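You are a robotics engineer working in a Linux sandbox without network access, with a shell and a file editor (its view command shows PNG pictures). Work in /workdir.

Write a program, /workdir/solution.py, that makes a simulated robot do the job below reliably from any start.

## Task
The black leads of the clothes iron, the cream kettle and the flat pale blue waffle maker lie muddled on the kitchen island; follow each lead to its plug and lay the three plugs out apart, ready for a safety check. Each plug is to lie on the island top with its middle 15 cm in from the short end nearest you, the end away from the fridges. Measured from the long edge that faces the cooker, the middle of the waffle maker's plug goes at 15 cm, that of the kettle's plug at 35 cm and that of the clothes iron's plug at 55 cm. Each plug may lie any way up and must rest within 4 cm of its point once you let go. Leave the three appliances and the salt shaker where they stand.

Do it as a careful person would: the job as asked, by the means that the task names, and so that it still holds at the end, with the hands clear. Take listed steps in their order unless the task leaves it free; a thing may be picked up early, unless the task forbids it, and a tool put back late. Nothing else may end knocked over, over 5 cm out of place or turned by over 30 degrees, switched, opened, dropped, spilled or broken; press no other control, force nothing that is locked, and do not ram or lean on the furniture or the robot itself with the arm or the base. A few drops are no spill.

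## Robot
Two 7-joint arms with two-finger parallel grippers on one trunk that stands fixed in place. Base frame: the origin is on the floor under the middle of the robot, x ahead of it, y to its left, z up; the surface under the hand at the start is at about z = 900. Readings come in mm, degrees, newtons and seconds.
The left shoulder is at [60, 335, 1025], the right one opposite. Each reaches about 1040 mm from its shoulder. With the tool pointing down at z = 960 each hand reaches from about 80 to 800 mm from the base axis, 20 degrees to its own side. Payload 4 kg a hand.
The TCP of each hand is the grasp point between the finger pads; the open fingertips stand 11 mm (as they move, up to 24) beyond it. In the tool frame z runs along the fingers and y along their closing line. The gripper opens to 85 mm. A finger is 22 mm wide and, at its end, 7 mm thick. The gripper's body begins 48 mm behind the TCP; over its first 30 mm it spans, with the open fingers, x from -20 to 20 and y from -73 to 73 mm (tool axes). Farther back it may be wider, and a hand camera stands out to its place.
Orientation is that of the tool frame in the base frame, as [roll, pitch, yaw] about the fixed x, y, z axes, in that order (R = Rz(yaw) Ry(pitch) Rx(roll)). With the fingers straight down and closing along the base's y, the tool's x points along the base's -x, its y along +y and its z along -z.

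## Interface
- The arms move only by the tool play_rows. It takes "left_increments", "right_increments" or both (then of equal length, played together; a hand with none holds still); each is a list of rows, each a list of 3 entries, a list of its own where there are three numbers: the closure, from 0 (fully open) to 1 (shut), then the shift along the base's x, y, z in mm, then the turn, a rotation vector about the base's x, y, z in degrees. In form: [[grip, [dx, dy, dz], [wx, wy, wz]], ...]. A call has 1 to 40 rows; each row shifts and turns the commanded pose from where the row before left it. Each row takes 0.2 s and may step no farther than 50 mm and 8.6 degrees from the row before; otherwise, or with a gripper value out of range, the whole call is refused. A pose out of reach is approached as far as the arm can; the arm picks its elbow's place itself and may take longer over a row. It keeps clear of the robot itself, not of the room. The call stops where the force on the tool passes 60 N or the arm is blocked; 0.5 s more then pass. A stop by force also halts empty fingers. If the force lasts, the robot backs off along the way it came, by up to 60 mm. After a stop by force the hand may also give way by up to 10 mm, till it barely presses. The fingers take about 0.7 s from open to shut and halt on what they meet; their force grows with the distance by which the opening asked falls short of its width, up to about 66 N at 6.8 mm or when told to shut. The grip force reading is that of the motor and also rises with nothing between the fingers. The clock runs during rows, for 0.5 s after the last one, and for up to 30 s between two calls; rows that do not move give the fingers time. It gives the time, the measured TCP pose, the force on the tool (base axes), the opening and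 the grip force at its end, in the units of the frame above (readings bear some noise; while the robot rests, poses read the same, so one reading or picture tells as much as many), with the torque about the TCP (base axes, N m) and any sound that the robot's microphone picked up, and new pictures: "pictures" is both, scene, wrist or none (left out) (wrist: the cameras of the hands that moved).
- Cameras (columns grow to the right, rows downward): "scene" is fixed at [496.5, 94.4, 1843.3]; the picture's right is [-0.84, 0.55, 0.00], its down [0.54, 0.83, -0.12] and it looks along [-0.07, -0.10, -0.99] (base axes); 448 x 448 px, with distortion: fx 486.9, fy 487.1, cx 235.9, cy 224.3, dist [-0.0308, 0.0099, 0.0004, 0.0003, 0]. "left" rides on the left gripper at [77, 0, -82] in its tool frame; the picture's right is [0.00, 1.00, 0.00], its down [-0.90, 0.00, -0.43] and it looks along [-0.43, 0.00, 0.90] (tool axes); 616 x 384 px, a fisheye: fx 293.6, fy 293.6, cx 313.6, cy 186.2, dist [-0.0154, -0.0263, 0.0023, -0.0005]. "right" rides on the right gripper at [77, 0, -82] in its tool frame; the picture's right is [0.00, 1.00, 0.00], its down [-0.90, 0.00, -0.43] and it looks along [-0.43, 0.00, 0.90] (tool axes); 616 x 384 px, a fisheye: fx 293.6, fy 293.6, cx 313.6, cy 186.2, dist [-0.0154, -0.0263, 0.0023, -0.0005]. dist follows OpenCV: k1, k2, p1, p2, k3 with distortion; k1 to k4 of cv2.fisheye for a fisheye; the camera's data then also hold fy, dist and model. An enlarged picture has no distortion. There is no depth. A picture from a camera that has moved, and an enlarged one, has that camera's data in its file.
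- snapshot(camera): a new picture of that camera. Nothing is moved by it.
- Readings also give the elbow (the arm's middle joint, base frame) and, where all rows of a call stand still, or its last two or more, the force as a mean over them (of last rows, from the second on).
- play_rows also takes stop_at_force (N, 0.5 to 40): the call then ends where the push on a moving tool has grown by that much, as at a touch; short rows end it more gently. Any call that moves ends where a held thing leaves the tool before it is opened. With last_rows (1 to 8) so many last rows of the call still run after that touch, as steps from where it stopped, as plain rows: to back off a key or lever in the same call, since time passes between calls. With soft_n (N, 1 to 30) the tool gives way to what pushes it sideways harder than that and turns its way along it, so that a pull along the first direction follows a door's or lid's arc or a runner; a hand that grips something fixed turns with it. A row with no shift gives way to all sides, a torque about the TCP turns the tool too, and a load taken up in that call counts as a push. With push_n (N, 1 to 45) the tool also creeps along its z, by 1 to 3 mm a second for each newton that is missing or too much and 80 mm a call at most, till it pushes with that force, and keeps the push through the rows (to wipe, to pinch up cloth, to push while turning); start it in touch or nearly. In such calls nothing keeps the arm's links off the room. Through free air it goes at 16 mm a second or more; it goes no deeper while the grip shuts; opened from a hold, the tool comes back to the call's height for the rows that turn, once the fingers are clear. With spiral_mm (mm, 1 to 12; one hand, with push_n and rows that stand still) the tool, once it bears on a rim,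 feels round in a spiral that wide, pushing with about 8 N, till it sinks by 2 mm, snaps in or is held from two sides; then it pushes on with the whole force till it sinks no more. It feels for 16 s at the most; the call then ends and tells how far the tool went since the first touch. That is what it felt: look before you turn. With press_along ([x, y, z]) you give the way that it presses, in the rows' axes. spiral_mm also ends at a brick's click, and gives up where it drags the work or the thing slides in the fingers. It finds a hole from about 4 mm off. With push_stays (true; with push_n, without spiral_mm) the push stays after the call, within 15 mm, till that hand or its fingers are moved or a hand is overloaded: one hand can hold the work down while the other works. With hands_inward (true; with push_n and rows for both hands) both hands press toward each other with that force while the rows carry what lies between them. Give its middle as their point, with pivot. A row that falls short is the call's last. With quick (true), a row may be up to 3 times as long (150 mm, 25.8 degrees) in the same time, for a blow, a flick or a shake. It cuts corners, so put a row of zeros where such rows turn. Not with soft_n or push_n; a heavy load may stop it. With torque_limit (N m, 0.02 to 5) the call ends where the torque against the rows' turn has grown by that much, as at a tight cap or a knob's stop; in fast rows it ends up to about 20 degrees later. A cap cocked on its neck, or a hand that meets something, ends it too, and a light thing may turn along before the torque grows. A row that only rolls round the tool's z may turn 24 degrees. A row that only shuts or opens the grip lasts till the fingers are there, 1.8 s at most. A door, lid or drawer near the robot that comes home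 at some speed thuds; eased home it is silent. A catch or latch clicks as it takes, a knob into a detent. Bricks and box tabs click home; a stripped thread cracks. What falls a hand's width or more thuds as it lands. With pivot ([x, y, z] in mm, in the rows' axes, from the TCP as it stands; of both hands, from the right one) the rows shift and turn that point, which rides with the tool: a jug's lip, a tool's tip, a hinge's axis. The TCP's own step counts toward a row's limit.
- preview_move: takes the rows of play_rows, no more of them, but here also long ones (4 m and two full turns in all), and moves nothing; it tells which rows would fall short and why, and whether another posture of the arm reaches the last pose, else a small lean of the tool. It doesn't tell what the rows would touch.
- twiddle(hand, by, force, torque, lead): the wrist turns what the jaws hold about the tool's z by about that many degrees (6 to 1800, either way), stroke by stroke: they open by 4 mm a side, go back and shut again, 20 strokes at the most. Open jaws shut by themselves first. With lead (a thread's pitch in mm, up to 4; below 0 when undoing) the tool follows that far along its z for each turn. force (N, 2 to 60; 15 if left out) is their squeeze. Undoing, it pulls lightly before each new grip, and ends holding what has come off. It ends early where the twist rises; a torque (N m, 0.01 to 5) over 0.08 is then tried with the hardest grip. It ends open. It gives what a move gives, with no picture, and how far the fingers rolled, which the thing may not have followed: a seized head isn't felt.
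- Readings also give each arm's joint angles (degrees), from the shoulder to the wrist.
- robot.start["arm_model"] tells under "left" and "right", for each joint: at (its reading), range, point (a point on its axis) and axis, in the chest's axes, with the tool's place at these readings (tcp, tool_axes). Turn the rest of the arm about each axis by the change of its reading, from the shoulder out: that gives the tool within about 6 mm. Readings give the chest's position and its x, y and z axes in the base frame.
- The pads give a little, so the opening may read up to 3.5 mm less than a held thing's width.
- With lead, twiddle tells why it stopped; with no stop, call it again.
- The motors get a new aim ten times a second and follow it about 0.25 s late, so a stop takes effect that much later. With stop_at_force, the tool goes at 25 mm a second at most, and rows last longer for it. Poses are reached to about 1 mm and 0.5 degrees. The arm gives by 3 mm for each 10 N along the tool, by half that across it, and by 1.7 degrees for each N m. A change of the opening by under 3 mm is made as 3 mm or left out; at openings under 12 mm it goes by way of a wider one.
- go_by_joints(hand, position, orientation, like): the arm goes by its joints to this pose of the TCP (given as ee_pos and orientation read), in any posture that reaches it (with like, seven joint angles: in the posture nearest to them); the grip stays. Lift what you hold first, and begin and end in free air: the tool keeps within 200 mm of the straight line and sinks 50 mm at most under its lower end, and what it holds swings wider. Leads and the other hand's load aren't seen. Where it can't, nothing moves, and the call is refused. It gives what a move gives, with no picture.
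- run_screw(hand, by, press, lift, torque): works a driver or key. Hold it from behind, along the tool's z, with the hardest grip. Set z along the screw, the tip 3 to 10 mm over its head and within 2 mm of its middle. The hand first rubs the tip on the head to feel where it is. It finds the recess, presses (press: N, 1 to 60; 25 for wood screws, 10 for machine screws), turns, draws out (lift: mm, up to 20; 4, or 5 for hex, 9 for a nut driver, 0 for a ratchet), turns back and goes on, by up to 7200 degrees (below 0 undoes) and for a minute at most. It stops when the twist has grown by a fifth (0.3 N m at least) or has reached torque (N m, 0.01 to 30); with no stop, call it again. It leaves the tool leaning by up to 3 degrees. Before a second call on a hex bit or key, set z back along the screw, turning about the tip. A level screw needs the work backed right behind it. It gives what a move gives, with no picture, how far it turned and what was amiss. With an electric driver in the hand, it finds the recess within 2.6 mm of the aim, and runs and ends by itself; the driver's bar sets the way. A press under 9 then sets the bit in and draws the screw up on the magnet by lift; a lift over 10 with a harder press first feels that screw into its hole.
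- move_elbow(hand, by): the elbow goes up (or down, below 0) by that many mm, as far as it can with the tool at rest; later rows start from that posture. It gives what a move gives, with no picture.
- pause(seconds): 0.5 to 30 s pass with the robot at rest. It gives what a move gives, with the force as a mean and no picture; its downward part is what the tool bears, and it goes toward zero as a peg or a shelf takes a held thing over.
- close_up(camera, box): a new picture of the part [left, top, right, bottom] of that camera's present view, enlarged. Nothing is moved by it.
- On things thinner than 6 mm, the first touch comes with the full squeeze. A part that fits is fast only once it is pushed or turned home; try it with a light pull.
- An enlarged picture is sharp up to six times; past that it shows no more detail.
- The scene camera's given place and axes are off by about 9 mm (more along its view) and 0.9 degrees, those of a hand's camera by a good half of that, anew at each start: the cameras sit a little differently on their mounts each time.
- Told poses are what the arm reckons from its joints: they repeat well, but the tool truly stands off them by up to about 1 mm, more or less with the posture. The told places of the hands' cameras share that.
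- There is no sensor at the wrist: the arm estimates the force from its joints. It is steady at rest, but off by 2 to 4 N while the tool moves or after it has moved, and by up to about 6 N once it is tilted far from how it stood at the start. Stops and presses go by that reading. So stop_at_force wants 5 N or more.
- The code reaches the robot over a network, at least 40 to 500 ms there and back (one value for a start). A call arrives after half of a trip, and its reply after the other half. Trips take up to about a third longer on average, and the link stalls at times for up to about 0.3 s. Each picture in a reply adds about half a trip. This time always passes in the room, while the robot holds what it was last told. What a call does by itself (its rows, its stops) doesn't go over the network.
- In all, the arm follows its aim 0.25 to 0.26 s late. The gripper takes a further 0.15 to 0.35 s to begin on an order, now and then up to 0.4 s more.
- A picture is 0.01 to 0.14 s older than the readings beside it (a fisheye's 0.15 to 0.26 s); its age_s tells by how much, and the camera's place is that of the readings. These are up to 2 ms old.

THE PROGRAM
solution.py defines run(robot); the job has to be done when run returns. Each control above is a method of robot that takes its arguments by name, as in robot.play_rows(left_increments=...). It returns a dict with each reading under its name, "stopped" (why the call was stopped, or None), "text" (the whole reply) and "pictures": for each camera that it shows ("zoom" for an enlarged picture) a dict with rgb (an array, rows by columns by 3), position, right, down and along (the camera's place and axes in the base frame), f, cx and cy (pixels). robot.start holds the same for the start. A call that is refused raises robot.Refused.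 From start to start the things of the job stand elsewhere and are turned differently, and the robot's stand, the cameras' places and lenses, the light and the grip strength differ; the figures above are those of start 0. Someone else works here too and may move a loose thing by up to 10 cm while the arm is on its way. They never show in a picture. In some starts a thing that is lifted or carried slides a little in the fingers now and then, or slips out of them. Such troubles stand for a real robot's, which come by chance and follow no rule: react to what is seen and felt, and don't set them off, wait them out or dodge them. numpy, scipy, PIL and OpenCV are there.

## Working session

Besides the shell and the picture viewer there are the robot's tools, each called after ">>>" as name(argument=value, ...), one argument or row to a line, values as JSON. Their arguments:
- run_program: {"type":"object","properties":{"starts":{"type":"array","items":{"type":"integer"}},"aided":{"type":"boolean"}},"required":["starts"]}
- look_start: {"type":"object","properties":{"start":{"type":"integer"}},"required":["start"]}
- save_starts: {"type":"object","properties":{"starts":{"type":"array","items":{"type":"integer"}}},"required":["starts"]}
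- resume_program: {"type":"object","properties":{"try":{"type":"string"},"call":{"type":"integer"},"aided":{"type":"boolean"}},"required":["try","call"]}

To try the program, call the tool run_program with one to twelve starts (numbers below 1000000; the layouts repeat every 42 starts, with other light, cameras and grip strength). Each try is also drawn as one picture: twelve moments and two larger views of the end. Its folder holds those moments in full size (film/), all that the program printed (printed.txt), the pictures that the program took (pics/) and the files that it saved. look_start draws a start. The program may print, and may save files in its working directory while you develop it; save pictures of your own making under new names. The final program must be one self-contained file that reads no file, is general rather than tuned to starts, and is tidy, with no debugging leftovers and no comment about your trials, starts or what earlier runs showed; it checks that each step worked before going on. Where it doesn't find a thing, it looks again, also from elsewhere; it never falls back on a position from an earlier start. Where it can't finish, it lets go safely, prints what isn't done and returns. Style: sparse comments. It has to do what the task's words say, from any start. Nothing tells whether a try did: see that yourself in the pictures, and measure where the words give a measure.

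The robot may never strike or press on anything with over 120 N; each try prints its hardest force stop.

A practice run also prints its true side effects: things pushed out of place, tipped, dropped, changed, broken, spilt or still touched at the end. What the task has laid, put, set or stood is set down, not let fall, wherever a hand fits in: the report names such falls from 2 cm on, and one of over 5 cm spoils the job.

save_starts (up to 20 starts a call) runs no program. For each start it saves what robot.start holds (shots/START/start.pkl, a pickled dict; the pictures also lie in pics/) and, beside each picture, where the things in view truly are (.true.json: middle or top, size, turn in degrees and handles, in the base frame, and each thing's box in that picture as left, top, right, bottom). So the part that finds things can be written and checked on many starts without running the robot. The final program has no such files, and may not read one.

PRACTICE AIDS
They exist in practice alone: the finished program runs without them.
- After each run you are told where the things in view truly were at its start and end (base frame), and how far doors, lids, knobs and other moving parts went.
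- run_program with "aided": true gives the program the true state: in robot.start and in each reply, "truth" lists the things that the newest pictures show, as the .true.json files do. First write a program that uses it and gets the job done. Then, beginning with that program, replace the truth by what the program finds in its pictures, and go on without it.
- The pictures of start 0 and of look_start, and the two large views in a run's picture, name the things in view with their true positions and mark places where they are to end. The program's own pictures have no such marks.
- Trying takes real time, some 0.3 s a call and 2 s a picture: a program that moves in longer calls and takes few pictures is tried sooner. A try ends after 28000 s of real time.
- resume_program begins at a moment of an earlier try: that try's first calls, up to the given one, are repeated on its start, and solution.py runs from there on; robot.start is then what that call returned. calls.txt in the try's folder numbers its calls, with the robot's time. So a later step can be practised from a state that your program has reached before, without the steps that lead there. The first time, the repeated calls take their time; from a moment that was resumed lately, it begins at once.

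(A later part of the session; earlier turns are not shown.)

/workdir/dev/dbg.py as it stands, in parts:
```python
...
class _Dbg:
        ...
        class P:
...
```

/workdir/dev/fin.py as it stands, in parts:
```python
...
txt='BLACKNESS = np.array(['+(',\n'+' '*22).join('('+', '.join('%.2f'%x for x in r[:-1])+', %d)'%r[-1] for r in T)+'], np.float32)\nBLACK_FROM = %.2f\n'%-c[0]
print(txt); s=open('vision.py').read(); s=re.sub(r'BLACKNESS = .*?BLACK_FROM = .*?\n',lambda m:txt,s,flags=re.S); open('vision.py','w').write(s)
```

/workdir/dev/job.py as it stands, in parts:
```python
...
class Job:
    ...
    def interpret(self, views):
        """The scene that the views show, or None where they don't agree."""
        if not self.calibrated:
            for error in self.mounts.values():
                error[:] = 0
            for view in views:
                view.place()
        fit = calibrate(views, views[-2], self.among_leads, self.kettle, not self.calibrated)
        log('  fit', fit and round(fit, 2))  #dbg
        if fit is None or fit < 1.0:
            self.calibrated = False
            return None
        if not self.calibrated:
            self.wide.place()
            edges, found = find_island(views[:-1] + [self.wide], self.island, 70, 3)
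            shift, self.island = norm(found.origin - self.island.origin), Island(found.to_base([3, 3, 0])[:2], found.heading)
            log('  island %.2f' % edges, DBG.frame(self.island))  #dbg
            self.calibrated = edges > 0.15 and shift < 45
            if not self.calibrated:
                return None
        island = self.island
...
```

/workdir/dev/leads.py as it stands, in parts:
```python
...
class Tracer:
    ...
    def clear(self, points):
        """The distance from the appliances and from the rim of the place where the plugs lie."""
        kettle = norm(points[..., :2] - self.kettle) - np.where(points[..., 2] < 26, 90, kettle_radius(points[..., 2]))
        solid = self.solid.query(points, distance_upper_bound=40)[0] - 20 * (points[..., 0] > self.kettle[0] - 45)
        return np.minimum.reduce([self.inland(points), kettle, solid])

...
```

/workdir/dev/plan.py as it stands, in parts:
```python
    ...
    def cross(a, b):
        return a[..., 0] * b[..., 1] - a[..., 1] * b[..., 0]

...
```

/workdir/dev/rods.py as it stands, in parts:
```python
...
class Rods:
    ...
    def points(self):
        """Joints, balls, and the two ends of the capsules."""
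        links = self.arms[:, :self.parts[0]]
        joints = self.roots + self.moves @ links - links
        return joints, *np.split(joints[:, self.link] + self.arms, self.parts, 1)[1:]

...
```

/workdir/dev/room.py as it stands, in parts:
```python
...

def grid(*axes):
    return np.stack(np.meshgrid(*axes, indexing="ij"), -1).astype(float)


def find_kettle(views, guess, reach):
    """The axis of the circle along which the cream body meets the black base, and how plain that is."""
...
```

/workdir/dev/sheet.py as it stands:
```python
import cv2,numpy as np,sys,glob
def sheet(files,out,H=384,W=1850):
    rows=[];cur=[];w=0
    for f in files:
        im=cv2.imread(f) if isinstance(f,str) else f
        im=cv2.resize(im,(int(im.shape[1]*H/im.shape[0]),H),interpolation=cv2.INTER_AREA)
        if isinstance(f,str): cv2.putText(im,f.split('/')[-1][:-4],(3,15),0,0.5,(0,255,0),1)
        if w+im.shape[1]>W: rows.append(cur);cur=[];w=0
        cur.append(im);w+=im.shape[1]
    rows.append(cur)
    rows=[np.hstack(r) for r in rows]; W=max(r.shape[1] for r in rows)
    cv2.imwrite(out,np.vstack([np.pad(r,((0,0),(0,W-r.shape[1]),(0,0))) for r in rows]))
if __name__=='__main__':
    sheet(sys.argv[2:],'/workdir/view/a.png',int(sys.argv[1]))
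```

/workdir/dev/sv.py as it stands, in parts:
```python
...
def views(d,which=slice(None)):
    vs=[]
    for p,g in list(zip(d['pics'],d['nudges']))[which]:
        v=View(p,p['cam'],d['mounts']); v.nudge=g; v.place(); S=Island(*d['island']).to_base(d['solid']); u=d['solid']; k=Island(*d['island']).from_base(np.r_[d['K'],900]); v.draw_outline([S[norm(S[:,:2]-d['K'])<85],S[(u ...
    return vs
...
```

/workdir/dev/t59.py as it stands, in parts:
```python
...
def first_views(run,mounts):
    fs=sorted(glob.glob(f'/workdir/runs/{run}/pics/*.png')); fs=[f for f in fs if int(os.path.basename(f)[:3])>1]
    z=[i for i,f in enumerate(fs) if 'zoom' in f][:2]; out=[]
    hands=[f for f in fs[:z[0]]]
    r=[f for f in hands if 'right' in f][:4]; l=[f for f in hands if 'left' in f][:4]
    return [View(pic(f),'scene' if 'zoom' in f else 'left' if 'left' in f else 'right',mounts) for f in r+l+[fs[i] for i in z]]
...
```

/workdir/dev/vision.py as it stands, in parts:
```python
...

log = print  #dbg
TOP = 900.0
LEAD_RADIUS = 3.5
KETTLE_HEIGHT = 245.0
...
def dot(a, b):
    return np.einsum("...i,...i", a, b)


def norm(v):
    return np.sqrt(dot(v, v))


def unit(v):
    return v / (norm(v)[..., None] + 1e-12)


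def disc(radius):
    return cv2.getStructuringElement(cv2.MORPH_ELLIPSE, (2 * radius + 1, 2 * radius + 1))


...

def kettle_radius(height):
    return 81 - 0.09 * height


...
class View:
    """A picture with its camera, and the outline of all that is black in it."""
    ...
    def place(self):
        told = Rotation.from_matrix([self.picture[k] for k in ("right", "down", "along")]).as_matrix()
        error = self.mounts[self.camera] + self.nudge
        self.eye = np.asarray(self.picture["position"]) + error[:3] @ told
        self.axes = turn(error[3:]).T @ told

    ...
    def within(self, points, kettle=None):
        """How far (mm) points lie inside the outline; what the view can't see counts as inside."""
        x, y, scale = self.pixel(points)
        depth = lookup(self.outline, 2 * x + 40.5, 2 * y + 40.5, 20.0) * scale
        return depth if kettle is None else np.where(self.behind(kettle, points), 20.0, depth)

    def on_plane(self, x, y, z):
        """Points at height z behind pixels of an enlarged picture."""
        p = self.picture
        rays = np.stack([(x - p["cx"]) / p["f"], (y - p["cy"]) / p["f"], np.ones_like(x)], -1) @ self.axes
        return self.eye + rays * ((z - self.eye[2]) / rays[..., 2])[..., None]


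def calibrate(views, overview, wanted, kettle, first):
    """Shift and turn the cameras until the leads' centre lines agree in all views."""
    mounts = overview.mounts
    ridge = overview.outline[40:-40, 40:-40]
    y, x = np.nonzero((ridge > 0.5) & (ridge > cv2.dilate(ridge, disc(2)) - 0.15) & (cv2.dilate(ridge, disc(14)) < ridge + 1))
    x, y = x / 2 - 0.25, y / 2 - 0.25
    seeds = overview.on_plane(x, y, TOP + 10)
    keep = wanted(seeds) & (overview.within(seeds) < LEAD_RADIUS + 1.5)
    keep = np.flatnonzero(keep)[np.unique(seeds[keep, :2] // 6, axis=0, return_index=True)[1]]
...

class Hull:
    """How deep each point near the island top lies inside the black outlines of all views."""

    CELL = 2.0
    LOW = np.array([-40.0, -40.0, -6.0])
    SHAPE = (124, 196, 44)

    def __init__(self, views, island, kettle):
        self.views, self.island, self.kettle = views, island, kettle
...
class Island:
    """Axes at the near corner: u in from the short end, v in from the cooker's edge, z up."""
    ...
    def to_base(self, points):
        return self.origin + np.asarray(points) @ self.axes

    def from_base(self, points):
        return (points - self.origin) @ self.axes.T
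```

```bash
cd /workdir/dev; cat reg.py; cat regc.py; cat dbg.py; ls /workdir/runs | wc -l; ls reg
```

```text
"""reg.py name [substr...]: re-interpret the regression set with the present code"""
from re1 import *
import multiprocessing as mp
def one(a):
    run,i=a.split(':'); t=time.time()
    try: d,isl,scene=redo(run,int(i))
    except Exception as e: return '%s ERR %r'%(a,e)
    return '%s %s strays %d %.0fs'%(a,scene and line(d,scene),len(scene.strays) if scene else 0,time.time()-t)
if __name__=='__main__':
    S=open('reg/set.txt').read().split()
    if len(sys.argv)>2: S=[s for s in S if any(k in s for k in sys.argv[2:])]
    with mp.Pool(2,maxtasksperchild=10) as p, open('reg/%s.txt'%sys.argv[1],'w') as f:
        for r in p.imap(one,S): f.write(r+'\n'); f.flush()
import sys,re,numpy as np
R=[{l.split()[0]:l.strip() for l in open('/workdir/dev/reg/%s.txt'%n)} for n in sys.argv[1:]]
keys=[k for k in R[-1] if all(k in r for r in R)]
isbad=lambda l:l.count('BAD')+l.count('MISSING')+3*('None' in l or 'ERR' in l)
for n,r in zip(sys.argv[1:],R):
    L=[r[k] for k in keys]; m=np.array([int(x) for l in L for x in re.findall(r'\| m(\d+)',l)]); g=np.array([float(x) for l in L for x in re.findall(r'margin (\d+)',l)])
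    wrong=sum(any(int(e)>25 for e in re.findall(r' e(\d+)',l)) for l in L)
    print(n,len(L),'bad',sum(map(isbad,L)),'wrong',wrong,'misfit mean %.1f p95 %.0f'%(m.mean(),np.percentile(m,95)),'margin',np.percentile(g,(5,20,50)).round(),'strays',np.median([int(re.search(r'strays (\d+)',l).group(1)) for l in L if 'strays' in l]),'t',np.mean([int(l.split()[-1][:-1]) for l in L if 'strays' in l]).round(1))
for k in keys:
    if isbad(R[-1][k]): print(('NEW  ' if not isbad(R[0][k]) else '     ')+re.sub(r' strays.*','',R[-1][k]))
import pickle as _pickle, time as _time


class _Dbg:
    N = ['waffle iron plug', 'kettle base plug', 'iron plug']
    U = np.array([1, -1, 0]) / 2 ** .5
    V = np.array([1, 1, 0]) / 2 ** .5

    def __init__(s):
        s.T, s.T0, s.O, s.n, s.clock, s.t0, s.notes = {}, {}, None, 0, 0, _time.time(), []
        np.set_printoptions(linewidth=220, suppress=True)

    def log(s, *a):
        t = ' '.join(map(str, a))
        for k in ('FAILED', 'OFF', 'LEAD', 'PARK', 'CAUGHT', 'MOVE', 'left the tool', 'WRONG', 'MISSING', 'SLIDE'):
            if k in t: s.notes.append(k)
        with open('log.txt', 'a') as f: f.write(t + '\n')

    def upd(s, r):
        s.clock = r.get('clock', s.clock)
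        for t in r.get('truth') or ():
            s.T[t['name']] = t; s.T0.setdefault(t['name'], t)
        if s.O is None and 'island top' in s.T: s.O = np.array(s.T['island top']['top']) - 630 * s.U - 351 * s.V
        if s.O is None and 'kettle base' in s.T: s.O = np.array([*s.T['kettle base']['centre'][:2], 900]) - 419 * s.U - 336 * s.V

    def wrap(s, robot):
        s.robot = robot; s.upd(robot.start)

        class P:
            def __getattr__(self, k):
                f = getattr(robot, k)
                if k in ('start', 'Refused'): return f
                def g(**kw):
                    r = f(**kw); s.upd(r); return r
                return g
        return P()

    def uv(s, p):
        d = np.array(p) - s.O; return np.array([d @ s.U, d @ s.V, d[2]])

    def frame(s, isl):
        if s.O is None: return isl.origin.round(), round(isl.heading, 1)
        return [(s.uv(isl.to_base([150, v, 0]))[:2] - (150, v)).round().tolist() for v in (150, 550)]

    def kettle(s, k):
        return (k - s.T['kettle base']['centre'][:2]).round() if 'kettle base' in s.T else k.round()

    def errs(s):
        return np.array([norm(s.uv(s.T[n]['centre'])[:2] - g) for n, g in zip(s.N, GOALS)]).round()

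    def shifts(s):
        return {n: round(float(norm(np.array(t['centre']) - s.T0[n]['centre']))) for n, t in s.T.items()
                if 'centre' in t and 'plug' not in n and 'cord' not in n and norm(np.array(t['centre']) - s.T0[n]['centre']) > 2}

    act = None

    def show(s, tag):
        if s.act: s.act['stages'].append((tag.split()[0], s.job.arms.pose(s.act['hand']), {n: s.T.get(n) for n in s.N}, s.job.arms.reading[s.act['hand'] + '_opening']))
        if s.O is None: return s.log(tag, 't%.0f' % s.clock)
        s.log('%-14s' % tag, ' '.join('%s(%4d,%4d,%3d) y%4d t%3d' % (n[0], *s.uv(s.T[n]['centre']), wrap(s.T[n]['yaw'] + 135), s.T[n]['tilt']) for n in s.N), s.errs(), 't%.0f' % s.clock, s.shifts() or '')

    def survey(s, job, views, scene, tracer):
        msg = ''
        for k, (p, n) in enumerate(zip(scene.plugs, s.N)):
            if not p: msg += '| MISSING '; continue
            msg += '| %s m%d L%d ' % (scene.middle(k).round(), p.misfit, 5 * len(p.lead))
            if n in s.T:
                ax = scene.island.axes.T @ p.axes; e = norm(scene.island.to_base([*scene.middle(k), 0])[:2] - s.T[n]['centre'][:2])
                msg += 'e%d y%d t%d/%d %s' % (e, wrap(bearing(ax[:, 0]) - s.T[n]['yaw']), np.degrees(np.arccos(ax[2, 2])), s.T[n]['tilt'], 'WRONG ' * int(e > 25))
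        s.log('SURVEY %d margin %.0f' % (s.n, scene.margin), msg, 'strays', len(scene.strays))
        s.show('  truth')
        _pickle.dump(dict(pics=[dict(v.picture, cam=v.camera) for v in views], mounts=job.mounts, nudges=[v.nudge for v in views], O=s.O, K=job.kettle,
                          island=(job.island.origin[:2], job.island.heading), T=dict(s.T), solid=scene.solid.data, outlets=tracer.outlets,
                          plugs=[p and vars(p) for p in scene.plugs], leads=scene.leads, strays=scene.strays, act=s.act), open('s%d.pkl' % s.n, 'wb'))
        s.n += 1; s.act = None

    def finish(s):
        s.show('FINAL')
        print(s.errs() if s.O is not None else '', 'surveys', s.n, {k: s.notes.count(k) for k in set(s.notes)}, s.shifts(), 't%.0f real %.0f' % (s.clock, _time.time() - s.t0))


DBG = _Dbg()
log = DBG.log
120
base.txt
set.txt
v1.txt
v2.txt
v3.txt
v4.txt
v5.txt
v6.txt
v7.txt
```

```bash
cd /workdir/dev; export OMP_NUM_THREADS=1 OPENBLAS_NUM_THREADS=1; cat re1.py; cat > t61.py <<'E'
"""shift search on all first surveys: old and new scores"""
import pickle,glob,sys,multiprocessing as mp
from t59 import *
N = ['waffle iron plug', 'kettle base plug', 'iron plug']
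def load(run):
    mounts={c:np.zeros(6) for c in ('scene','left','right')}
    if run=='027_start79':
        isl=Island((193,-132),-45)
        return first_views(run,mounts),isl,np.array([723.,-199]),isl.to_base(np.array([(290,243,21),(269,379,21),(270,478,21.)]))
    d=pickle.load(open(f'/workdir/runs/{run}/s0.pkl','rb'))
    vs=[View(p,p['cam'],mounts) for p in d['pics']]
    return vs,Island(*d['island']),d['K'],np.array([d['T'][n]['centre'] for n in N])
def one(run):
    try: vs,isl,K,P=load(run)
    except Exception as e: return run+' ERR '+repr(e)
    def wanted(points):
        u,v,_=np.moveaxis(isl.from_base(points),-1,0); return (u>25)&(u<380)&(v>30)&(v<670)&(norm(points[...,:2]-K)>115)
    overview=vs[-2]; hands=[v for v in vs if v.camera!='scene']
    shifts = np.array([[a, b, 0.0] for a in range(-36, 37, 6) for b in range(-36, 37, 6)])
    fine = grid(np.arange(-40,41,1.),np.arange(-40,41,1.),[0]).reshape(-1,3)
    true=fine[overview.within(P[None]-fine[:,None]).sum(1).argmax()]
    ridge = overview.outline[40:-40, 40:-40]
    out=run+' true %s'%true[:2]
    for mode in ('old','high','all'):
        if mode=='all':
            y,x=np.nonzero((ridge>0.5)&((ridge > cv2.dilate(ridge, disc(2)) - 0.15)|(ridge>8)))
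        else: y, x = np.nonzero((ridge > 0.5) & (ridge > cv2.dilate(ridge, disc(2)) - 0.15) & (cv2.dilate(ridge, disc(14)) < ridge + 1))
        x, y = x / 2 - 0.25, y / 2 - 0.25
        seeds = overview.on_plane(x, y, TOP + 10); own=overview.within(seeds)
        keep = wanted(seeds) & ((own < LEAD_RADIUS + 1.5)|(mode=='all'))
        keep = np.flatnonzero(keep)[np.unique(seeds[keep, :2] // 6, axis=0, return_index=True)[1]]
        x,y,own=x[keep],y[keep],own[keep]
        need=own.clip(LEAD_RADIUS,10)[:,None] if mode=='all' else LEAD_RADIUS
        H=np.array([4.0,14,26]) if mode=='old' else np.array([4.0,14,26,40,55])
        pts=overview.on_plane(x[:, None], y[:, None], TOP + H)
        sc=np.array([sum(np.log1p(((need - v.within(pts+s)).clip(0, 25) / 7) ** 2) for v in hands).min(1).sum() for s in shifts])
        b=shifts[sc.argmin()]; other=sc[norm(shifts-true)>15].min(); near=sc[norm(shifts-true)<=15].min()
        out+=' | %s n%d err %.0f ratio %.2f'%(mode,len(x),norm(b-true),other/near)
    return out
if __name__=='__main__':
    runs=['027_start79']+sorted(p.split('/')[-2] for p in glob.glob('/workdir/runs/*/s0.pkl'))[::-1]
    with mp.Pool(2,maxtasksperchild=10) as p:
        for r in p.imap(one,runs): print(r,flush=True)
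E
timeout 550 python t61.py > /tmp/t61.txt; wc -l /tmp/t61.txt; head -70 /tmp/t61.txt
```

```text
"""re-interpret recorded surveys"""
from job import *
from sv import load,draw,sheet,COL
import sys,time,resource,glob,job as J,vision,os
N=['waffle iron plug','kettle base plug','iron plug']
class D:
    def frame(s,i): return ''
    def survey(s,job,views,scene,tracer): s.tracer=tracer; s.views=views
J.DBG=D(); fits=[]; J.log=lambda *a:fits.append(a[-1])
def redo(run,i):
    d,isl,plugs=load(run,i); j=Job.__new__(Job); j.mounts=d['mounts']; j.island=isl; j.kettle=d['K']; j.calibrated=True; j.expected={}; j.trust=15
    vs=[View(p,p['cam'],j.mounts) for p in d['pics']]
    if i==0 and os.environ.get('FIRST'):
        class W:
            def place(s): pass
        import copy
        j.calibrated=False; j.wide=View(d['pics'][-2],'scene',j.mounts)
    return d,isl,j.interpret(vs)
def line(d,scene):
    msg=''
    for k,(p,n) in enumerate(zip(scene.plugs,N)):
        if not p: msg+='| MISSING '; continue
        T=d['T'][n]; ax=scene.island.axes.T@p.axes; e=norm(scene.island.to_base([*scene.middle(k),0])[:2]-T['centre'][:2]); y=wrap(bearing(ax[:,0])-T['yaw']); t=np.degrees(np.arccos(ax[2,2]))
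        bad=e>9 or (T['tilt']<75 and (abs(y)>12 or abs(t-T['tilt'])>15)) or (k<2 and abs(5*len(p.lead)-LENGTHS[k])>30)
        msg+='| m%d L%d e%d y%d t%d/%d %s'%(p.misfit,5*len(p.lead),e,y,t,T['tilt'],'BAD '*int(bad))
    return 'margin %.0f %s'%(scene.margin,msg)
if __name__=='__main__':
    out=[]
    for a in sys.argv[1:]:
        if 'start' in a and ':' not in a: run=a; continue
        if ':' in a: run,a=a.split(':')
        t=time.time(); d,isl,scene=redo(run,int(a)); name=run.split('start')[1]+'/'+a
        print(name,'%.0fs %dMB'%(time.time()-t,resource.getrusage(0).ru_maxrss/1024),fits[-1],scene and line(d,scene),flush=True)
        if scene: d['strays']=scene.strays; out.append(draw(d,isl,scene.plugs,name))
    sheet(out,os.environ.get('OUT','/workdir/view/a.png'),336,1800)
101 /tmp/t61.txt
027_start79 true [3. 6.] | old n182 err 49 ratio 0.84 | high n182 err 11 ratio 1.10 | all n236 err 11 ratio 1.11
027_start95 true [8. 6.] | old n274 err 2 ratio 1.37 | high n274 err 2 ratio 1.45 | all n337 err 2 ratio 1.58
027_start74 true [ -3. -17.] | old n281 err 3 ratio 1.65 | high n281 err 3 ratio 1.48 | all n361 err 3 ratio 1.51
027_start73 true [ 5. -9.] | old n198 err 6 ratio 1.35 | high n198 err 6 ratio 1.40 | all n272 err 3 ratio 1.48
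027_start68 true [20.  0.] | old n179 err 4 ratio 1.79 | high n179 err 4 ratio 1.69 | all n252 err 4 ratio 1.81
027_start67 true [ 2. 19.] | old n221 err 2 ratio 1.20 | high n221 err 2 ratio 1.23 | all n320 err 4 ratio 1.52
027_start63 true [1. 8.] | old n148 err 2 ratio 1.23 | high n148 err 2 ratio 1.51 | all n205 err 2 ratio 1.53
027_start59 true [-14.   2.] | old n223 err 4 ratio 1.37 | high n223 err 6 ratio 1.49 | all n285 err 6 ratio 1.40
026_start61 true [2. 4.] | old n192 err 10 ratio 1.74 | high n192 err 10 ratio 1.71 | all n244 err 10 ratio 1.68
026_start58 true [25. -1.] | old n233 err 7 ratio 1.31 | high n233 err 7 ratio 1.53 | all n300 err 7 ratio 1.56
026_start56 true [3. 1.] | old n182 err 11 ratio 1.03 | high n182 err 11 ratio 1.07 | all n234 err 11 ratio 1.08
026_start55 true [-5. -3.] | old n118 err 3 ratio 2.05 | high n118 err 3 ratio 2.46 | all n172 err 3 ratio 2.56
026_start51 true [-22.  15.] | old n183 err 4 ratio 2.62 | high n183 err 4 ratio 2.27 | all n246 err 4 ratio 2.47
026_start49 true [ 6. -3.] | old n275 err 3 ratio 1.93 | high n275 err 3 ratio 2.09 | all n338 err 3 ratio 2.11
026_start48 true [12. 19.] | old n196 err 6 ratio 1.25 | high n196 err 8 ratio 1.44 | all n258 err 8 ratio 1.51
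026_start42 true [ 4. -3.] | old n231 err 4 ratio 1.30 | high n231 err 4 ratio 1.33 | all n308 err 4 ratio 1.54
025_start77 true [ 7. 15.] | old n258 err 3 ratio 1.43 | high n258 err 3 ratio 1.38 | all n325 err 3 ratio 1.51
025_start76 true [-3.  0.] | old n249 err 3 ratio 2.19 | high n249 err 3 ratio 2.04 | all n302 err 3 ratio 2.12
025_start75 true [22. 17.] | old n222 err 11 ratio 1.29 | high n222 err 11 ratio 1.22 | all n344 err 6 ratio 1.34
025_start66 true [-2. -8.] | old n227 err 4 ratio 1.74 | high n227 err 4 ratio 1.95 | all n319 err 4 ratio 1.93
025_start65 true [-10.  11.] | old n164 err 5 ratio 1.25 | high n164 err 5 ratio 1.49 | all n219 err 5 ratio 1.58
025_start64 true [0. 6.] | old n234 err 6 ratio 1.07 | high n234 err 13 ratio 1.12 | all n304 err 8 ratio 1.20
025_start62 true [-23. -15.] | old n130 err 3 ratio 1.81 | high n130 err 3 ratio 1.80 | all n211 err 3 ratio 1.76
025_start57 true [  1. -18.] | old n193 err 1 ratio 2.20 | high n193 err 6 ratio 2.76 | all n254 err 6 ratio 3.01
024_start72 true [-6. 16.] | old n218 err 12 ratio 1.19 | high n218 err 12 ratio 1.19 | all n282 err 12 ratio 1.19
024_start71 true [18. 18.] | old n231 err 8 ratio 1.70 | high n231 err 8 ratio 2.01 | all n312 err 8 ratio 2.00
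024_start53 true [-15.  -2.] | old n278 err 5 ratio 1.45 | high n278 err 4 ratio 1.45 | all n350 err 4 ratio 1.52
024_start50 true [8. 5.] | old n140 err 4 ratio 2.02 | high n140 err 4 ratio 1.66 | all n212 err 4 ratio 1.99
023_start69 true [-1. 28.] | old n97 err 5 ratio 1.18 | high n97 err 5 ratio 1.17 | all n179 err 5 ratio 1.49
023_start60 true [-18.  -9.] | old n135 err 22 ratio 0.98 | high n135 err 3 ratio 1.04 | all n276 err 3 ratio 1.24
023_start54 true [-11.  -7.] | old n149 err 5 ratio 2.00 | high n149 err 5 ratio 1.91 | all n216 err 5 ratio 2.13
023_start53 true [-15.  -2.] | old n278 err 5 ratio 1.46 | high n278 err 4 ratio 1.46 | all n349 err 4 ratio 1.53
023_start52 true [ 6. -1.] | old n192 err 8 ratio 1.27 | high n192 err 13 ratio 1.11 | all n272 err 13 ratio 1.13
023_start50 true [8. 5.] | old n141 err 4 ratio 2.04 | high n141 err 4 ratio 1.62 | all n213 err 4 ratio 1.93
023_start47 true [18.  3.] | old n185 err 7 ratio 1.22 | high n185 err 7 ratio 1.19 | all n259 err 7 ratio 1.26
023_start46 true [-6. -5.] | old n245 err 1 ratio 2.47 | high n245 err 1 ratio 2.26 | all n349 err 1 ratio 1.88
022_start83 true [-9.  5.] | old n186 err 13 ratio 1.12 | high n186 err 13 ratio 1.12 | all n261 err 13 ratio 1.14
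022_start82 true [ 5. -6.] | old n292 err 7 ratio 1.95 | high n292 err 7 ratio 2.44 | all n366 err 7 ratio 2.26
022_start81 true [9. 7.] | old n239 err 3 ratio 1.44 | high n239 err 3 ratio 1.46 | all n299 err 3 ratio 1.52
022_start80 true [15. 15.] | old n216 err 4 ratio 1.13 | high n216 err 4 ratio 1.65 | all n270 err 4 ratio 1.68
022_start78 true [-23.  -5.] | old n137 err 1 ratio 1.52 | high n137 err 1 ratio 3.08 | all n197 err 1 ratio 3.57
022_start45 true [2. 6.] | old n284 err 4 ratio 1.45 | high n284 err 2 ratio 1.59 | all n358 err 2 ratio 1.61
022_start44 true [-3.  2.] | old n165 err 4 ratio 1.62 | high n165 err 4 ratio 1.53 | all n244 err 4 ratio 1.69
022_start43 true [-4. 22.] | old n244 err 11 ratio 1.27 | high n244 err 11 ratio 1.24 | all n315 err 11 ratio 1.27
021_start37 true [-13.  -5.] | old n144 err 1 ratio 1.21 | high n144 err 5 ratio 1.42 | all n208 err 1 ratio 1.65
021_start31 true [-17.   8.] | old n155 err 8 ratio 1.05 | high n155 err 8 ratio 1.14 | all n235 err 8 ratio 1.18
021_start28 true [15.  7.] | old n266 err 3 ratio 1.18 | high n266 err 3 ratio 1.16 | all n339 err 3 ratio 1.27
021_start17 true [-12.  12.] | old n217 err 0 ratio 1.71 | high n217 err 0 ratio 2.53 | all n258 err 0 ratio 2.56
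017_start41 true [-1. 11.] | old n213 err 1 ratio 1.61 | high n213 err 5 ratio 1.61 | all n289 err 1 ratio 1.70
017_start40 true [-28.   8.] | old n282 err 4 ratio 1.82 | high n282 err 4 ratio 2.00 | all n338 err 4 ratio 2.08
017_start39 true [ 6. 15.] | old n209 err 7 ratio 1.60 | high n209 err 3 ratio 2.04 | all n269 err 3 ratio 2.11
017_start38 true [ 8. -1.] | old n201 err 4 ratio 1.44 | high n201 err 4 ratio 1.50 | all n278 err 4 ratio 1.59
017_start37 true [-14.  -5.] | old n140 err 2 ratio 1.24 | high n140 err 2 ratio 1.44 | all n204 err 2 ratio 1.71
017_start36 true [-12.   7.] | old n199 err 7 ratio 1.02 | high n199 err 7 ratio 1.04 | all n288 err 1 ratio 1.27
017_start23 true [-14.   3.] | old n177 err 9 ratio 1.21 | high n177 err 9 ratio 1.44 | all n243 err 9 ratio 1.51
017_start22 true [-7. -6.] | old n223 err 8 ratio 1.22 | high n223 err 8 ratio 1.24 | all n293 err 8 ratio 1.43
016_start35 true [4. 3.] | old n272 err 4 ratio 2.27 | high n272 err 4 ratio 2.72 | all n326 err 4 ratio 2.78
016_start34 true [-11.   6.] | old n245 err 5 ratio 2.26 | high n245 err 5 ratio 2.39 | all n298 err 5 ratio 2.33
016_start33 true [-5. 26.] | old n247 err 8 ratio 1.22 | high n247 err 8 ratio 1.26 | all n334 err 8 ratio 1.32
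016_start32 true [18.  2.] | old n287 err 6 ratio 1.80 | high n287 err 6 ratio 2.03 | all n390 err 6 ratio 2.26
016_start31 true [-17.   8.] | old n151 err 8 ratio 1.06 | high n151 err 8 ratio 1.14 | all n236 err 8 ratio 1.19
016_start30 true [5. 6.] | old n214 err 6 ratio 1.61 | high n214 err 6 ratio 1.57 | all n268 err 6 ratio 1.65
016_start28 true [15.  7.] | old n266 err 3 ratio 1.19 | high n266 err 3 ratio 1.17 | all n339 err 3 ratio 1.27
016_start27 true [16. -1.] | old n153 err 5 ratio 1.35 | high n153 err 5 ratio 1.38 | all n212 err 5 ratio 1.62
015_start5 true [-17. -18.] | old n206 err 9 ratio 1.35 | high n206 err 9 ratio 1.34 | all n249 err 9 ratio 1.38
015_start29 true [0. 4.] | old n231 err 2 ratio 1.93 | high n231 err 2 ratio 2.02 | all n313 err 2 ratio 2.09
015_start27 true [16. -1.] | old n153 err 5 ratio 1.33 | high n153 err 5 ratio 1.39 | all n212 err 5 ratio 1.65
015_start24 true [23. 11.] | old n221 err 5 ratio 1.30 | high n221 err 5 ratio 1.72 | all n303 err 5 ratio 1.93
015_start20 true [-2. -1.] | old n202 err 2 ratio 1.59 | high n202 err 7 ratio 1.61 | all n281 err 7 ratio 1.68
015_start19 true [  7. -17.] | old n221 err 9 ratio 1.48 | high n221 err 9 ratio 1.45 | all n285 err 9 ratio 1.53
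```

```bash
cd /workdir/dev; export OMP_NUM_THREADS=1 OPENBLAS_NUM_THREADS=1; for f in vision room leads arms rods plan job; do cp $f.py base/${f}_027.py; done; cat ed.py; cat > /tmp/e.py <<'E'
s=open('vision.py').read()
a=s.index('def calibrate('); b=s.index('class Hull:')
new='''class Calibration:
    """Shifts and turns the cameras until the leads' centre lines agree in all views."""

    HEIGHTS = np.arange(-6.0, 70, 1.5)

    def __init__(self, views, overview, wanted, kettle):
        self.views, self.overview, self.kettle = views, overview, kettle
        self.cameras = list(overview.mounts)
        self.errors = list(overview.mounts.values()) + [view.nudge for view in views]
        outline = overview.outline[40:-40, 40:-40]
        ridge = (outline > 0.5) & (outline > cv2.dilate(outline, disc(2)) - 0.15)
        thin = self.spots(ridge & (cv2.dilate(outline, disc(14)) < outline + 1), wanted)
        self.lines, self.black = thin[:, thin[2] < LEAD_RADIUS + 1.5], self.spots(ridge | (outline > 4), wanted)

    def spots(self, mask, wanted):
        """Columns, rows and depths within the outline of some pixels of the overview, spaced evenly."""
        y, x = np.array(np.nonzero(mask)) / 2 - 0.25
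        points = self.overview.on_plane(x, y, TOP + 10)
        keep = np.flatnonzero(wanted(points))
        return np.array([x, y, self.overview.within(points)])[:, keep[np.unique(points[keep, :2] // 6, axis=0, return_index=True)[1]]]

    def lift(self, spots, tolerance, heights, shift=0.0):
        """The points behind the spots that suit the hand cameras best, and how badly each does."""
        x, y, depth = spots[..., None]
        points = self.overview.on_plane(x, y, TOP + heights) + shift
        misses = sum(np.log1p(((depth - view.within(points)).clip(0, 25) / tolerance) ** 2) for view in self.views if view.camera != "scene")
        return points[np.arange(len(x)), misses.argmin(1)], misses.min(1)

    def apply(self, error):
        for owner, values in zip(self.errors, error.reshape(-1, 6)):
            owner[:] = values
        for view in self.views:
            view.place()

    def adjust(self, error, prior, freedom, tolerances):
        """A bundle adjustment; gives the cameras' errors and how deep the centre lines then lie in the outlines."""
        spread = np.concatenate([freedom * np.array([3.5, 3.5, 6, 0.35, 0.35, 0.35]) * (2 if c == "scene" else 1) for c in self.cameras]
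                                + [np.repeat([0.4, 0.06] if view.camera != "scene" else [0.01, 0.01], 3) for view in self.views])
        self.apply(error)
        for tolerance in tolerances:
            points, misses = self.lift(self.lines, tolerance, self.HEIGHTS)
            points = points[misses <= np.percentile(misses, 85)]
            for _ in range(5):
                residual, by_point, by_camera = self.linearise(points, tolerance)
                across = by_point.transpose(0, 2, 1)
                solve = np.linalg.inv(across @ by_point + np.eye(3) * 0.02 / tolerance ** 2) @ across
                free = by_camera - by_point @ (solve @ by_camera)
                matrix = np.einsum("kvi,kvj->ij", free, by_camera, optimize=True) + np.diag(spread ** -2.0)
                step = np.linalg.solve(matrix, np.einsum("kvi,kv->i", free, residual) + (prior - error) / spread ** 2)
                points, error = points + (solve @ (residual - by_camera @ step)[..., None])[..., 0], error + step
                self.apply(error)
        return error, float(np.median(np.min([view.within(points, self.kettle) for view in self.views], 0)))

    def linearise(self, points, tolerance):
        """How far each view has the points off a centre line, and how that changes with the points and the cameras."""
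        shape = len(points), len(self.views)
        residual, by_point, by_camera = np.zeros(shape), np.zeros((*shape, 3)), np.zeros((*shape, len(self.errors), 6))
        for i, view in enumerate(self.views):
            around = view.within(points[:, None] + 0.3 * np.vstack([np.zeros(3), np.eye(3), -np.eye(3)]), self.kettle)
            slope, ray = (around[:, 1:4] - around[:, 4:]) / 0.6, unit(points - view.eye)
            slope -= ray * dot(slope, ray)[:, None]
            miss = (LEAD_RADIUS - 1.2 - around[:, 0]).clip(min=0) + 0.8 * norm(slope)
            weight = (around[:, 0] < LEAD_RADIUS + 0.8) * (norm(slope) < 2) / np.hypot(tolerance, miss)
            residual[:, i], by_point[:, i] = weight * miss, weight[:, None] * unit(slope)
            lever = np.hstack([by_point[:, i] @ view.axes.T, np.radians(np.cross(points - view.eye, by_point[:, i])) @ view.axes.T])
            by_camera[:, i, [self.cameras.index(view.camera), len(self.cameras) + i]] = -lever[:, None]
        return residual, by_point, by_camera.reshape(*shape, -1)

    def refine(self):
        error = np.concatenate(self.errors)
        return self.adjust(error, error, 0.05, (1.5, 1))[1]

    def search(self):
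        """Starts afresh from each of the likely shifts of the overview, and keeps what ends in the best agreement."""
        none, trials = np.zeros(6 * len(self.errors)), []
        self.apply(none)
        shifts = grid(np.arange(-42, 43, 6), np.arange(-42, 43, 6), [0]).reshape(-1, 3)
        misses = np.array([self.lift(self.black, 7.0, np.array([4.0, 14, 26, 40, 55]), shift)[1].sum() for shift in shifts])
        for _ in range(3):
            shift, error = shifts[misses.argmin()], none.copy()
            misses[norm(shifts - shift) < 18] = np.inf
            error[6 * self.cameras.index("scene"):][:3] = self.overview.axes @ shift
            error, fit = self.adjust(error, none, 1.0, (6, 4, 2.5, 1.5, 1, 1))
            trials.append((self.lift(self.black, 2.0, self.HEIGHTS)[1].mean(), fit, error))
            TRIALS.append((shift[:2].tolist(), round(trials[-1][0], 2), round(fit, 2)))  #dbg
        _, fit, error = min(trials, key=lambda trial: trial[0])
        self.apply(error)
        return fit


'''
new=new.replace('''        x, y, depth = spots[..., None]
''','''        x, y, depth = spots[..., None]
        depth = np.where(depth < LEAD_RADIUS + 1.5, LEAD_RADIUS, depth.clip(max=10))
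''')
s=s[:a]+new+s[b:]
s=s.replace('''def kettle_radius(''','''def grid(*axes):
    return np.stack(np.meshgrid(*axes, indexing="ij"), -1).astype(float)


def kettle_radius(''',1).replace('log = print  #dbg\n','log = print  #dbg\nTRIALS = []  #dbg\n')
open('vision.py','w').write(s)
s=open('room.py').read()
s=s.replace('''def grid(*axes):
    return np.stack(np.meshgrid(*axes, indexing="ij"), -1).astype(float)


''','')
open('room.py','w').write(s)
s=open('job.py').read()
old=s[s.index('        if not self.calibrated:\n            for error in self.mounts'):s.index('            self.calibrated = False\n            return None\n        if not self.calibrated:')]
s=s.replace(old,'''        calibration = Calibration(views, views[-2], self.among_leads, self.kettle)
        fit = 0 if calibration.lines.shape[1] < 30 else calibration.refine() if self.calibrated else calibration.search()
        log('  fit', round(fit, 2), TRIALS); TRIALS.clear()  #dbg
        if fit < 1.0:
''')
open('job.py','w').write(s)
E
python /tmp/e.py; cat > t62.py <<'E'
from t61 import *
import vision,time
def one(run):
    try: vs,isl,K,P=load(run)
    except Exception as e: return run+' ERR '+repr(e)
    def wanted(points):
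        u,v,_=np.moveaxis(isl.from_base(points),-1,0); return (u>25)&(u<380)&(v>30)&(v<670)&(norm(points[...,:2]-K)>115)
    t=time.time(); c=Calibration(vs,vs[-2],wanted,K); fit=c.search(); tr=list(vision.TRIALS); vision.TRIALS.clear()
    return '%s n%d/%d fit %.2f within %s %s %.0fs'%(run,c.lines.shape[1],c.black.shape[1],fit,vs[-2].within(P).round(),' '.join('%s:%.2f'%(np.int32(a),b) for a,b,_ in tr),time.time()-t)
if __name__=='__main__':
    runs=['027_start79']+sorted(p.split('/')[-2] for p in glob.glob('/workdir/runs/*/s0.pkl'))[::-1]
    with mp.Pool(2,maxtasksperchild=10) as p:
        for r in p.imap(one,runs): print(r,flush=True)
E
timeout 560 python t62.py > /tmp/t62.txt; cat /tmp/t62.txt
```

```text
def sub(f,a,b):
    s=open(f).read(); assert s.count(a)==1,(f,a,s.count(a)); open(f,'w').write(s.replace(a,b))
def cut(f,a,b,new):
    s=open(f).read(); assert s.count(a)==1,(f,a,s.count(a)); i=s.index(a); j=s.index(b,i+1) if b else len(s); open(f,'w').write(s[:i]+new+s[j:])
027_start79 n182/304 fit 2.84 within [16. 17. 16.] [12  0]:1.45 [ 24 -18]:3.59 [ 6 18]:1.49 2s
027_start95 n274/412 fit 2.89 within [19. 19. 19.] [6 6]:1.68 [ 12 -12]:1.72 [ 30 -30]:8.41 2s
027_start74 n278/431 fit 2.98 within [16. 20. 18.] [  0 -18]:0.45 [  6 -36]:0.46 [-18 -12]:0.45 2s
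027_start73 n198/336 fit 2.87 within [17. 19. 18.] [ 6 -6]:0.75 [ 12 -24]:0.73 [ 30 -24]:0.73 1s
027_start68 n179/333 fit 2.81 within [19. 22. 18.] [24  0]:0.69 [ 30 -18]:6.36 [6 6]:0.70 1s
027_start67 n221/389 fit 2.76 within [17. 18. 16.] [ 6 18]:2.90 [6 0]:2.90 [ 0 36]:2.88 1s
027_start63 n147/276 fit 2.84 within [18. 18. 18.] [0 6]:2.43 [18  0]:2.43 [  0 -12]:7.90 1s
027_start59 n223/345 fit 2.80 within [18. 18. 19.] [-18   6]:2.62 [-12 -12]:2.61 [0 6]:2.62 1s
026_start61 n192/310 fit 3.02 within [16. 19. 19.] [ 0 -6]:0.51 [-18   0]:0.51 [ 18 -12]:0.51 2s
026_start58 n233/414 fit 2.95 within [18. 19. 18.] [30 -6]:0.43 [12  0]:0.43 [30 12]:0.43 2s
026_start56 n182/308 fit 2.73 within [16. 17. 15.] [12 -6]:1.87 [12 12]:2.06 [ 12 -24]:6.09 1s
026_start55 n118/243 fit 2.89 within [18. 20. 20.] [-6 -6]:0.53 [-6 12]:0.53 [  0 -24]:0.52 1s
026_start51 n183/314 fit 3.04 within [18. 21. 20.] [-24  18]:0.48 [-24   0]:0.49 [-24  36]:0.48 1s
026_start49 n275/408 fit 2.92 within [19. 18. 18.] [ 6 -6]:0.73 [ 0 12]:0.73 [ 12 -24]:0.73 2s
026_start48 n196/326 fit 2.61 within [18. 16. 15.] [ 6 24]:1.45 [24 18]:1.46 [6 6]:1.44 1s
026_start42 n230/388 fit 2.94 within [18. 19. 19.] [ 6 -6]:0.77 [-12   6]:0.77 [ 18 -24]:3.84 2s
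025_start77 n258/401 fit 2.83 within [15. 18. 16.] [ 6 12]:2.12 [-12  18]:2.11 [24  6]:2.13 2s
025_start76 n249/367 fit 3.06 within [17. 17. 18.] [0 0]:0.61 [-6 18]:0.61 [  0 -18]:0.61 2s
025_start75 n221/440 fit 3.00 within [16. 17. 16.] [18 12]:1.07 [30 -6]:5.05 [ 0 18]:1.08 1s
025_start66 n227/392 fit 2.74 within [15. 17. 16.] [  0 -12]:1.98 [-18  -6]:1.98 [ 12 -30]:7.36 2s
025_start65 n163/299 fit 2.88 within [16. 17. 17.] [-12   6]:2.34 [6 0]:2.34 [-18  24]:3.22 1s
025_start64 n234/377 fit 3.06 within [16. 17. 16.] [-6  0]:1.53 [-24   0]:1.53 [12  6]:1.53 2s
025_start62 n130/282 fit 2.75 within [19. 17. 18.] [-24 -12]:2.25 [-42 -12]:2.26 [ -6 -18]:2.26 1s
025_start57 n193/317 fit 2.98 within [19. 19. 17.] [  0 -12]:0.35 [  0 -30]:0.35 [ 18 -18]:0.35 1s
024_start72 n217/350 fit 2.89 within [17. 18. 17.] [-6  6]:1.69 [12  0]:1.69 [-12  24]:1.69 2s
024_start71 n230/382 fit 3.00 within [18. 17. 17.] [12 12]:0.87 [30  6]:0.87 [-6 12]:0.87 2s
024_start53 n278/414 fit 3.02 within [20. 18. 18.] [-18   0]:2.13 [  0 -12]:2.13 [-24  18]:2.14 2s
024_start50 n139/279 fit 2.96 within [18. 20. 19.] [12  6]:0.26 [ 6 24]:0.33 [ 12 -12]:0.27 2s
023_start69 n97/244 fit 2.55 within [19. 18. 19.] [-6 30]:1.75 [ 0 12]:2.08 [-24  36]:1.60 1s
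023_start60 n134/348 fit 2.94 within [21. 18. 20.] [-18 -12]:4.37 [-24   6]:4.58 [-12 -30]:9.19 1s
023_start54 n149/280 fit 2.78 within [18. 16. 17.] [-6 -6]:1.05 [-6 12]:1.04 [ -6 -24]:1.99 1s
023_start53 n278/413 fit 3.04 within [20. 18. 19.] [-18   0]:2.11 [  0 -12]:2.10 [-24  18]:2.11 2s
023_start52 n191/343 fit 2.99 within [18. 19. 18.] [-6 -6]:1.64 [12 -6]:1.64 [  6 -24]:4.06 1s
023_start50 n139/279 fit 2.96 within [18. 21. 19.] [12  6]:0.28 [ 6 24]:0.33 [ 12 -12]:0.28 1s
023_start47 n185/327 fit 2.81 within [19. 18. 18.] [18  0]:0.74 [36 -6]:0.79 [0 6]:0.74 1s
023_start46 n244/437 fit 2.53 within [18. 21. 19.] [-6 -6]:2.16 [-24  -6]:2.16 [-12  12]:2.16 2s
022_start83 n185/324 fit 2.75 within [15. 19. 17.] [-12  12]:0.60 [ 6 12]:0.60 [-12  30]:0.58 1s
022_start82 n287/435 fit 3.09 within [16. 17. 16.] [12 -6]:0.94 [ 6 12]:0.93 [-6 -6]:0.94 2s
022_start81 n239/370 fit 2.69 within [18. 18. 14.] [12  6]:2.22 [ 12 -12]:2.31 [-6  6]:2.22 1s
022_start80 n215/356 fit 2.95 within [21. 19. 18.] [18 18]:0.60 [36 12]:0.99 [18  0]:0.60 1s
022_start78 n137/264 fit 2.92 within [18. 19. 17.] [-24  -6]:0.73 [ -6 -12]:0.72 [-42   0]:0.73 1s
022_start45 n281/425 fit 2.68 within [17. 18. 17.] [0 6]:2.32 [18  0]:2.31 [-18  12]:2.31 2s
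022_start44 n165/314 fit 2.96 within [16. 17. 18.] [-6  0]:1.65 [12  0]:1.65 [ 0 18]:1.65 1s
022_start43 n244/380 fit 3.03 within [18. 17. 17.] [ 0 12]:0.29 [-6 30]:0.29 [18  6]:0.29 2s
021_start37 n144/277 fit 2.67 within [16. 16. 16.] [-12  -6]:1.89 [-18  12]:1.86 [ -6 -24]:1.99 1s
021_start31 n155/303 fit 3.01 within [17. 19. 20.] [-24  12]:0.84 [-18  -6]:8.09 [-6 12]:0.84 1s
021_start28 n266/430 fit 3.04 within [18. 18. 19.] [18  6]:0.24 [ 30 -12]:0.28 [ 0 12]:0.24 2s
021_start17 n217/318 fit 2.82 within [18. 20. 18.] [-12  12]:1.09 [6 6]:1.09 [-6 30]:1.10 1s
017_start41 n211/358 fit 2.99 within [16. 18. 17.] [ 0 12]:1.20 [ 0 30]:1.18 [ 0 -6]:1.20 1s
017_start40 n282/413 fit 2.84 within [17. 16. 15.] [-24   6]:0.65 [-30  24]:0.66 [-6  0]:0.64 2s
017_start39 n209/342 fit 2.95 within [19. 18. 17.] [ 6 18]:0.32 [12  0]:4.47 [24 18]:0.33 2s
017_start38 n201/372 fit 2.82 within [17. 16. 18.] [12  0]:0.83 [ 18 -18]:0.95 [30  0]:0.84 2s
017_start37 n140/274 fit 2.75 within [16. 16. 16.] [-12  -6]:1.69 [-18  12]:1.68 [ -6 -24]:1.79 1s
017_start36 n198/358 fit 2.82 within [19. 18. 18.] [-12   6]:6.77 [ 6 -6]:12.34 [-30   6]:6.77 2s
017_start23 n177/304 fit 2.98 within [17. 19. 19.] [-12  -6]:0.76 [ 6 -6]:0.76 [-30   0]:0.76 1s
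017_start22 n222/369 fit 3.01 within [16. 18. 18.] [-12 -12]:0.68 [  6 -12]:0.66 [-30  -6]:0.71 2s
016_start35 n270/388 fit 2.98 within [16. 18. 16.] [6 0]:0.39 [-12   6]:0.39 [24 -6]:0.39 2s
016_start34 n245/361 fit 2.80 within [17. 17. 18.] [-6  6]:1.40 [-12  24]:1.40 [  0 -12]:1.42 2s
016_start33 n246/406 fit 2.94 within [15. 18. 17.] [-6 18]:1.98 [-12  36]:1.96 [12 12]:2.00 2s
016_start32 n287/462 fit 3.10 within [17. 20. 18.] [24  0]:0.50 [18 18]:0.50 [ 30 -18]:0.50 2s
016_start31 n151/304 fit 3.03 within [17. 19. 20.] [-24  12]:0.94 [-18  -6]:8.39 [-6 12]:0.95 1s
016_start30 n214/338 fit 2.99 within [18. 20. 18.] [6 0]:0.54 [-12   6]:0.54 [ 24 -12]:0.55 2s
016_start28 n266/429 fit 3.03 within [17. 18. 19.] [18  6]:0.29 [ 30 -12]:0.35 [ 0 12]:0.31 2s
016_start27 n152/287 fit 2.99 within [16. 18. 19.] [12  0]:0.58 [ 24 -18]:0.94 [12 18]:0.98 1s
015_start5 n206/323 fit 2.94 within [19. 17. 18.] [-24 -12]:1.46 [ -6 -18]:1.48 [ -6 -36]:2.32 2s
015_start29 n231/375 fit 3.01 within [19. 19. 17.] [0 6]:0.82 [18  0]:0.83 [-18   6]:0.83 2s
015_start27 n152/290 fit 3.00 within [15. 18. 19.] [12  0]:0.60 [ 24 -18]:0.86 [12 18]:1.12 2s
015_start24 n221/373 fit 2.80 within [16. 19. 18.] [24  6]:0.60 [42  0]:0.60 [18 24]:0.61 2s
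015_start20 n201/355 fit 3.08 within [21. 18. 18.] [0 6]:1.57 [-18   6]:1.56 [  0 -12]:1.58 1s
015_start19 n221/357 fit 3.04 within [16. 18. 18.] [  0 -12]:0.54 [  6 -30]:0.55 [ 18 -12]:0.53 2s
015_start17 n217/318 fit 2.84 within [18. 20. 18.] [-12  12]:1.05 [6 6]:1.05 [-6 30]:1.05 2s
014_start19 n222/358 fit 3.05 within [16. 18. 18.] [  0 -12]:0.49 [  6 -30]:0.51 [ 18 -12]:0.48 2s
013_start27 n150/290 fit 3.02 within [15. 17. 19.] [18 -6]:0.58 [12 12]:0.64 [ 24 -24]:1.12 2s
013_start26 n131/362 fit 2.97 within [18. 21. 16.] [  6 -30]:1.46 [ 24 -36]:1.48 [  6 -12]:1.46 2s
013_start25 n218/386 fit 2.59 within [16. 17. 15.] [12  0]:3.43 [ 6 18]:3.43 [ 18 -18]:11.93 2s
013_start24 n218/373 fit 2.83 within [17. 19. 18.] [24  6]:0.59 [42  0]:0.59 [18 24]:0.59 2s
013_start21 n153/265 fit 2.76 within [18. 18. 18.] [ 0 24]:0.73 [6 6]:0.88 [ 0 42]:0.74 1s
013_start20 n200/351 fit 3.06 within [20. 18. 18.] [0 6]:1.61 [-18   6]:1.61 [  0 -12]:1.61 1s
013_start19 n225/359 fit 3.04 within [16. 19. 18.] [  0 -12]:0.59 [  6 -30]:0.62 [ 18 -12]:0.59 2s
011_start6 n202/343 fit 2.92 within [16. 18. 18.] [12 18]:0.50 [30 18]:0.50 [18 36]:0.51 1s
011_start5 n211/327 fit 2.92 within [19. 17. 18.] [-24 -12]:1.58 [ -6 -18]:1.60 [ -6 -36]:3.72 1s
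011_start18 n235/407 fit 3.05 within [19. 19. 18.] [24  0]:0.78 [ 36 -18]:3.66 [18 18]:0.78 2s
011_start17 n219/317 fit 2.82 within [18. 20. 18.] [-12  12]:1.12 [6 6]:1.12 [-6 30]:1.13 1s
011_start16 n255/393 fit 2.89 within [18. 20. 18.] [  0 -12]:0.68 [-18  -6]:0.68 [ 18 -18]:0.69 2s
011_start15 n188/323 fit 3.02 within [17. 17. 19.] [  6 -24]:0.23 [ 24 -30]:0.23 [  6 -42]:0.23 1s
011_start14 n177/335 fit 2.91 within [18. 18. 17.] [6 0]:2.37 [  6 -18]:2.50 [12 18]:2.39 1s
011_start13 n134/469 fit 3.05 within [17. 18. 19.] [  6 -30]:0.48 [ 24 -36]:0.47 [ 12 -12]:0.48 1s
010_start9 n226/362 fit 2.95 within [19. 22. 20.] [ 0 -6]:0.62 [  0 -24]:0.63 [-6 12]:0.64 2s
010_start8 n118/283 fit 2.80 within [18. 19. 19.] [-6  0]:3.35 [  0 -18]:3.36 [-6 18]:3.31 1s
010_start7 n293/425 fit 2.97 within [19. 18. 18.] [ -6 -12]:0.54 [-12   6]:0.54 [ 12 -18]:0.54 2s
010_start4 n220/401 fit 2.99 within [20. 19. 21.] [ 0 -6]:0.60 [18 -6]:0.60 [-18  -6]:0.61 2s
010_start3 n261/395 fit 2.87 within [19. 17. 18.] [ 0 -6]:0.56 [ 18 -12]:0.56 [-18   0]:0.56 2s
010_start2 n195/341 fit 2.51 within [17. 19. 18.] [ 0 24]:2.67 [18 24]:3.65 [0 6]:2.66 1s
010_start12 n186/301 fit 2.77 within [17. 15. 16.] [6 6]:1.27 [  6 -12]:1.29 [ 6 24]:1.36 1s
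010_start11 n270/411 fit 2.98 within [19. 18. 19.] [-12   0]:1.74 [  0 -18]:1.78 [-18  18]:1.74 2s
010_start10 n237/357 fit 2.91 within [16. 17. 18.] [-6 -6]:1.08 [-24   0]:1.08 [ 12 -12]:1.09 1s
010_start1 n222/369 fit 3.02 within [17. 19. 19.] [-6  6]:0.53 [-24  18]:0.52 [12 -6]:0.53 2s
009_start29 n230/374 fit 3.04 within [19. 19. 18.] [0 6]:0.82 [18  0]:0.82 [-18   6]:0.82 1s
009_start23 n180/307 fit 2.94 within [17. 19. 19.] [-12  -6]:0.83 [ 6 -6]:0.83 [-30  -6]:0.83 2s
009_start22 n227/376 fit 3.03 within [16. 18. 18.] [-12 -12]:0.64 [  6 -12]:0.64 [-30  -6]:0.67 2s
009_start0 n217/380 fit 2.80 within [15. 20. 16.] [-6  6]:0.91 [12 -6]:1.10 [-24  12]:0.90 1s
```

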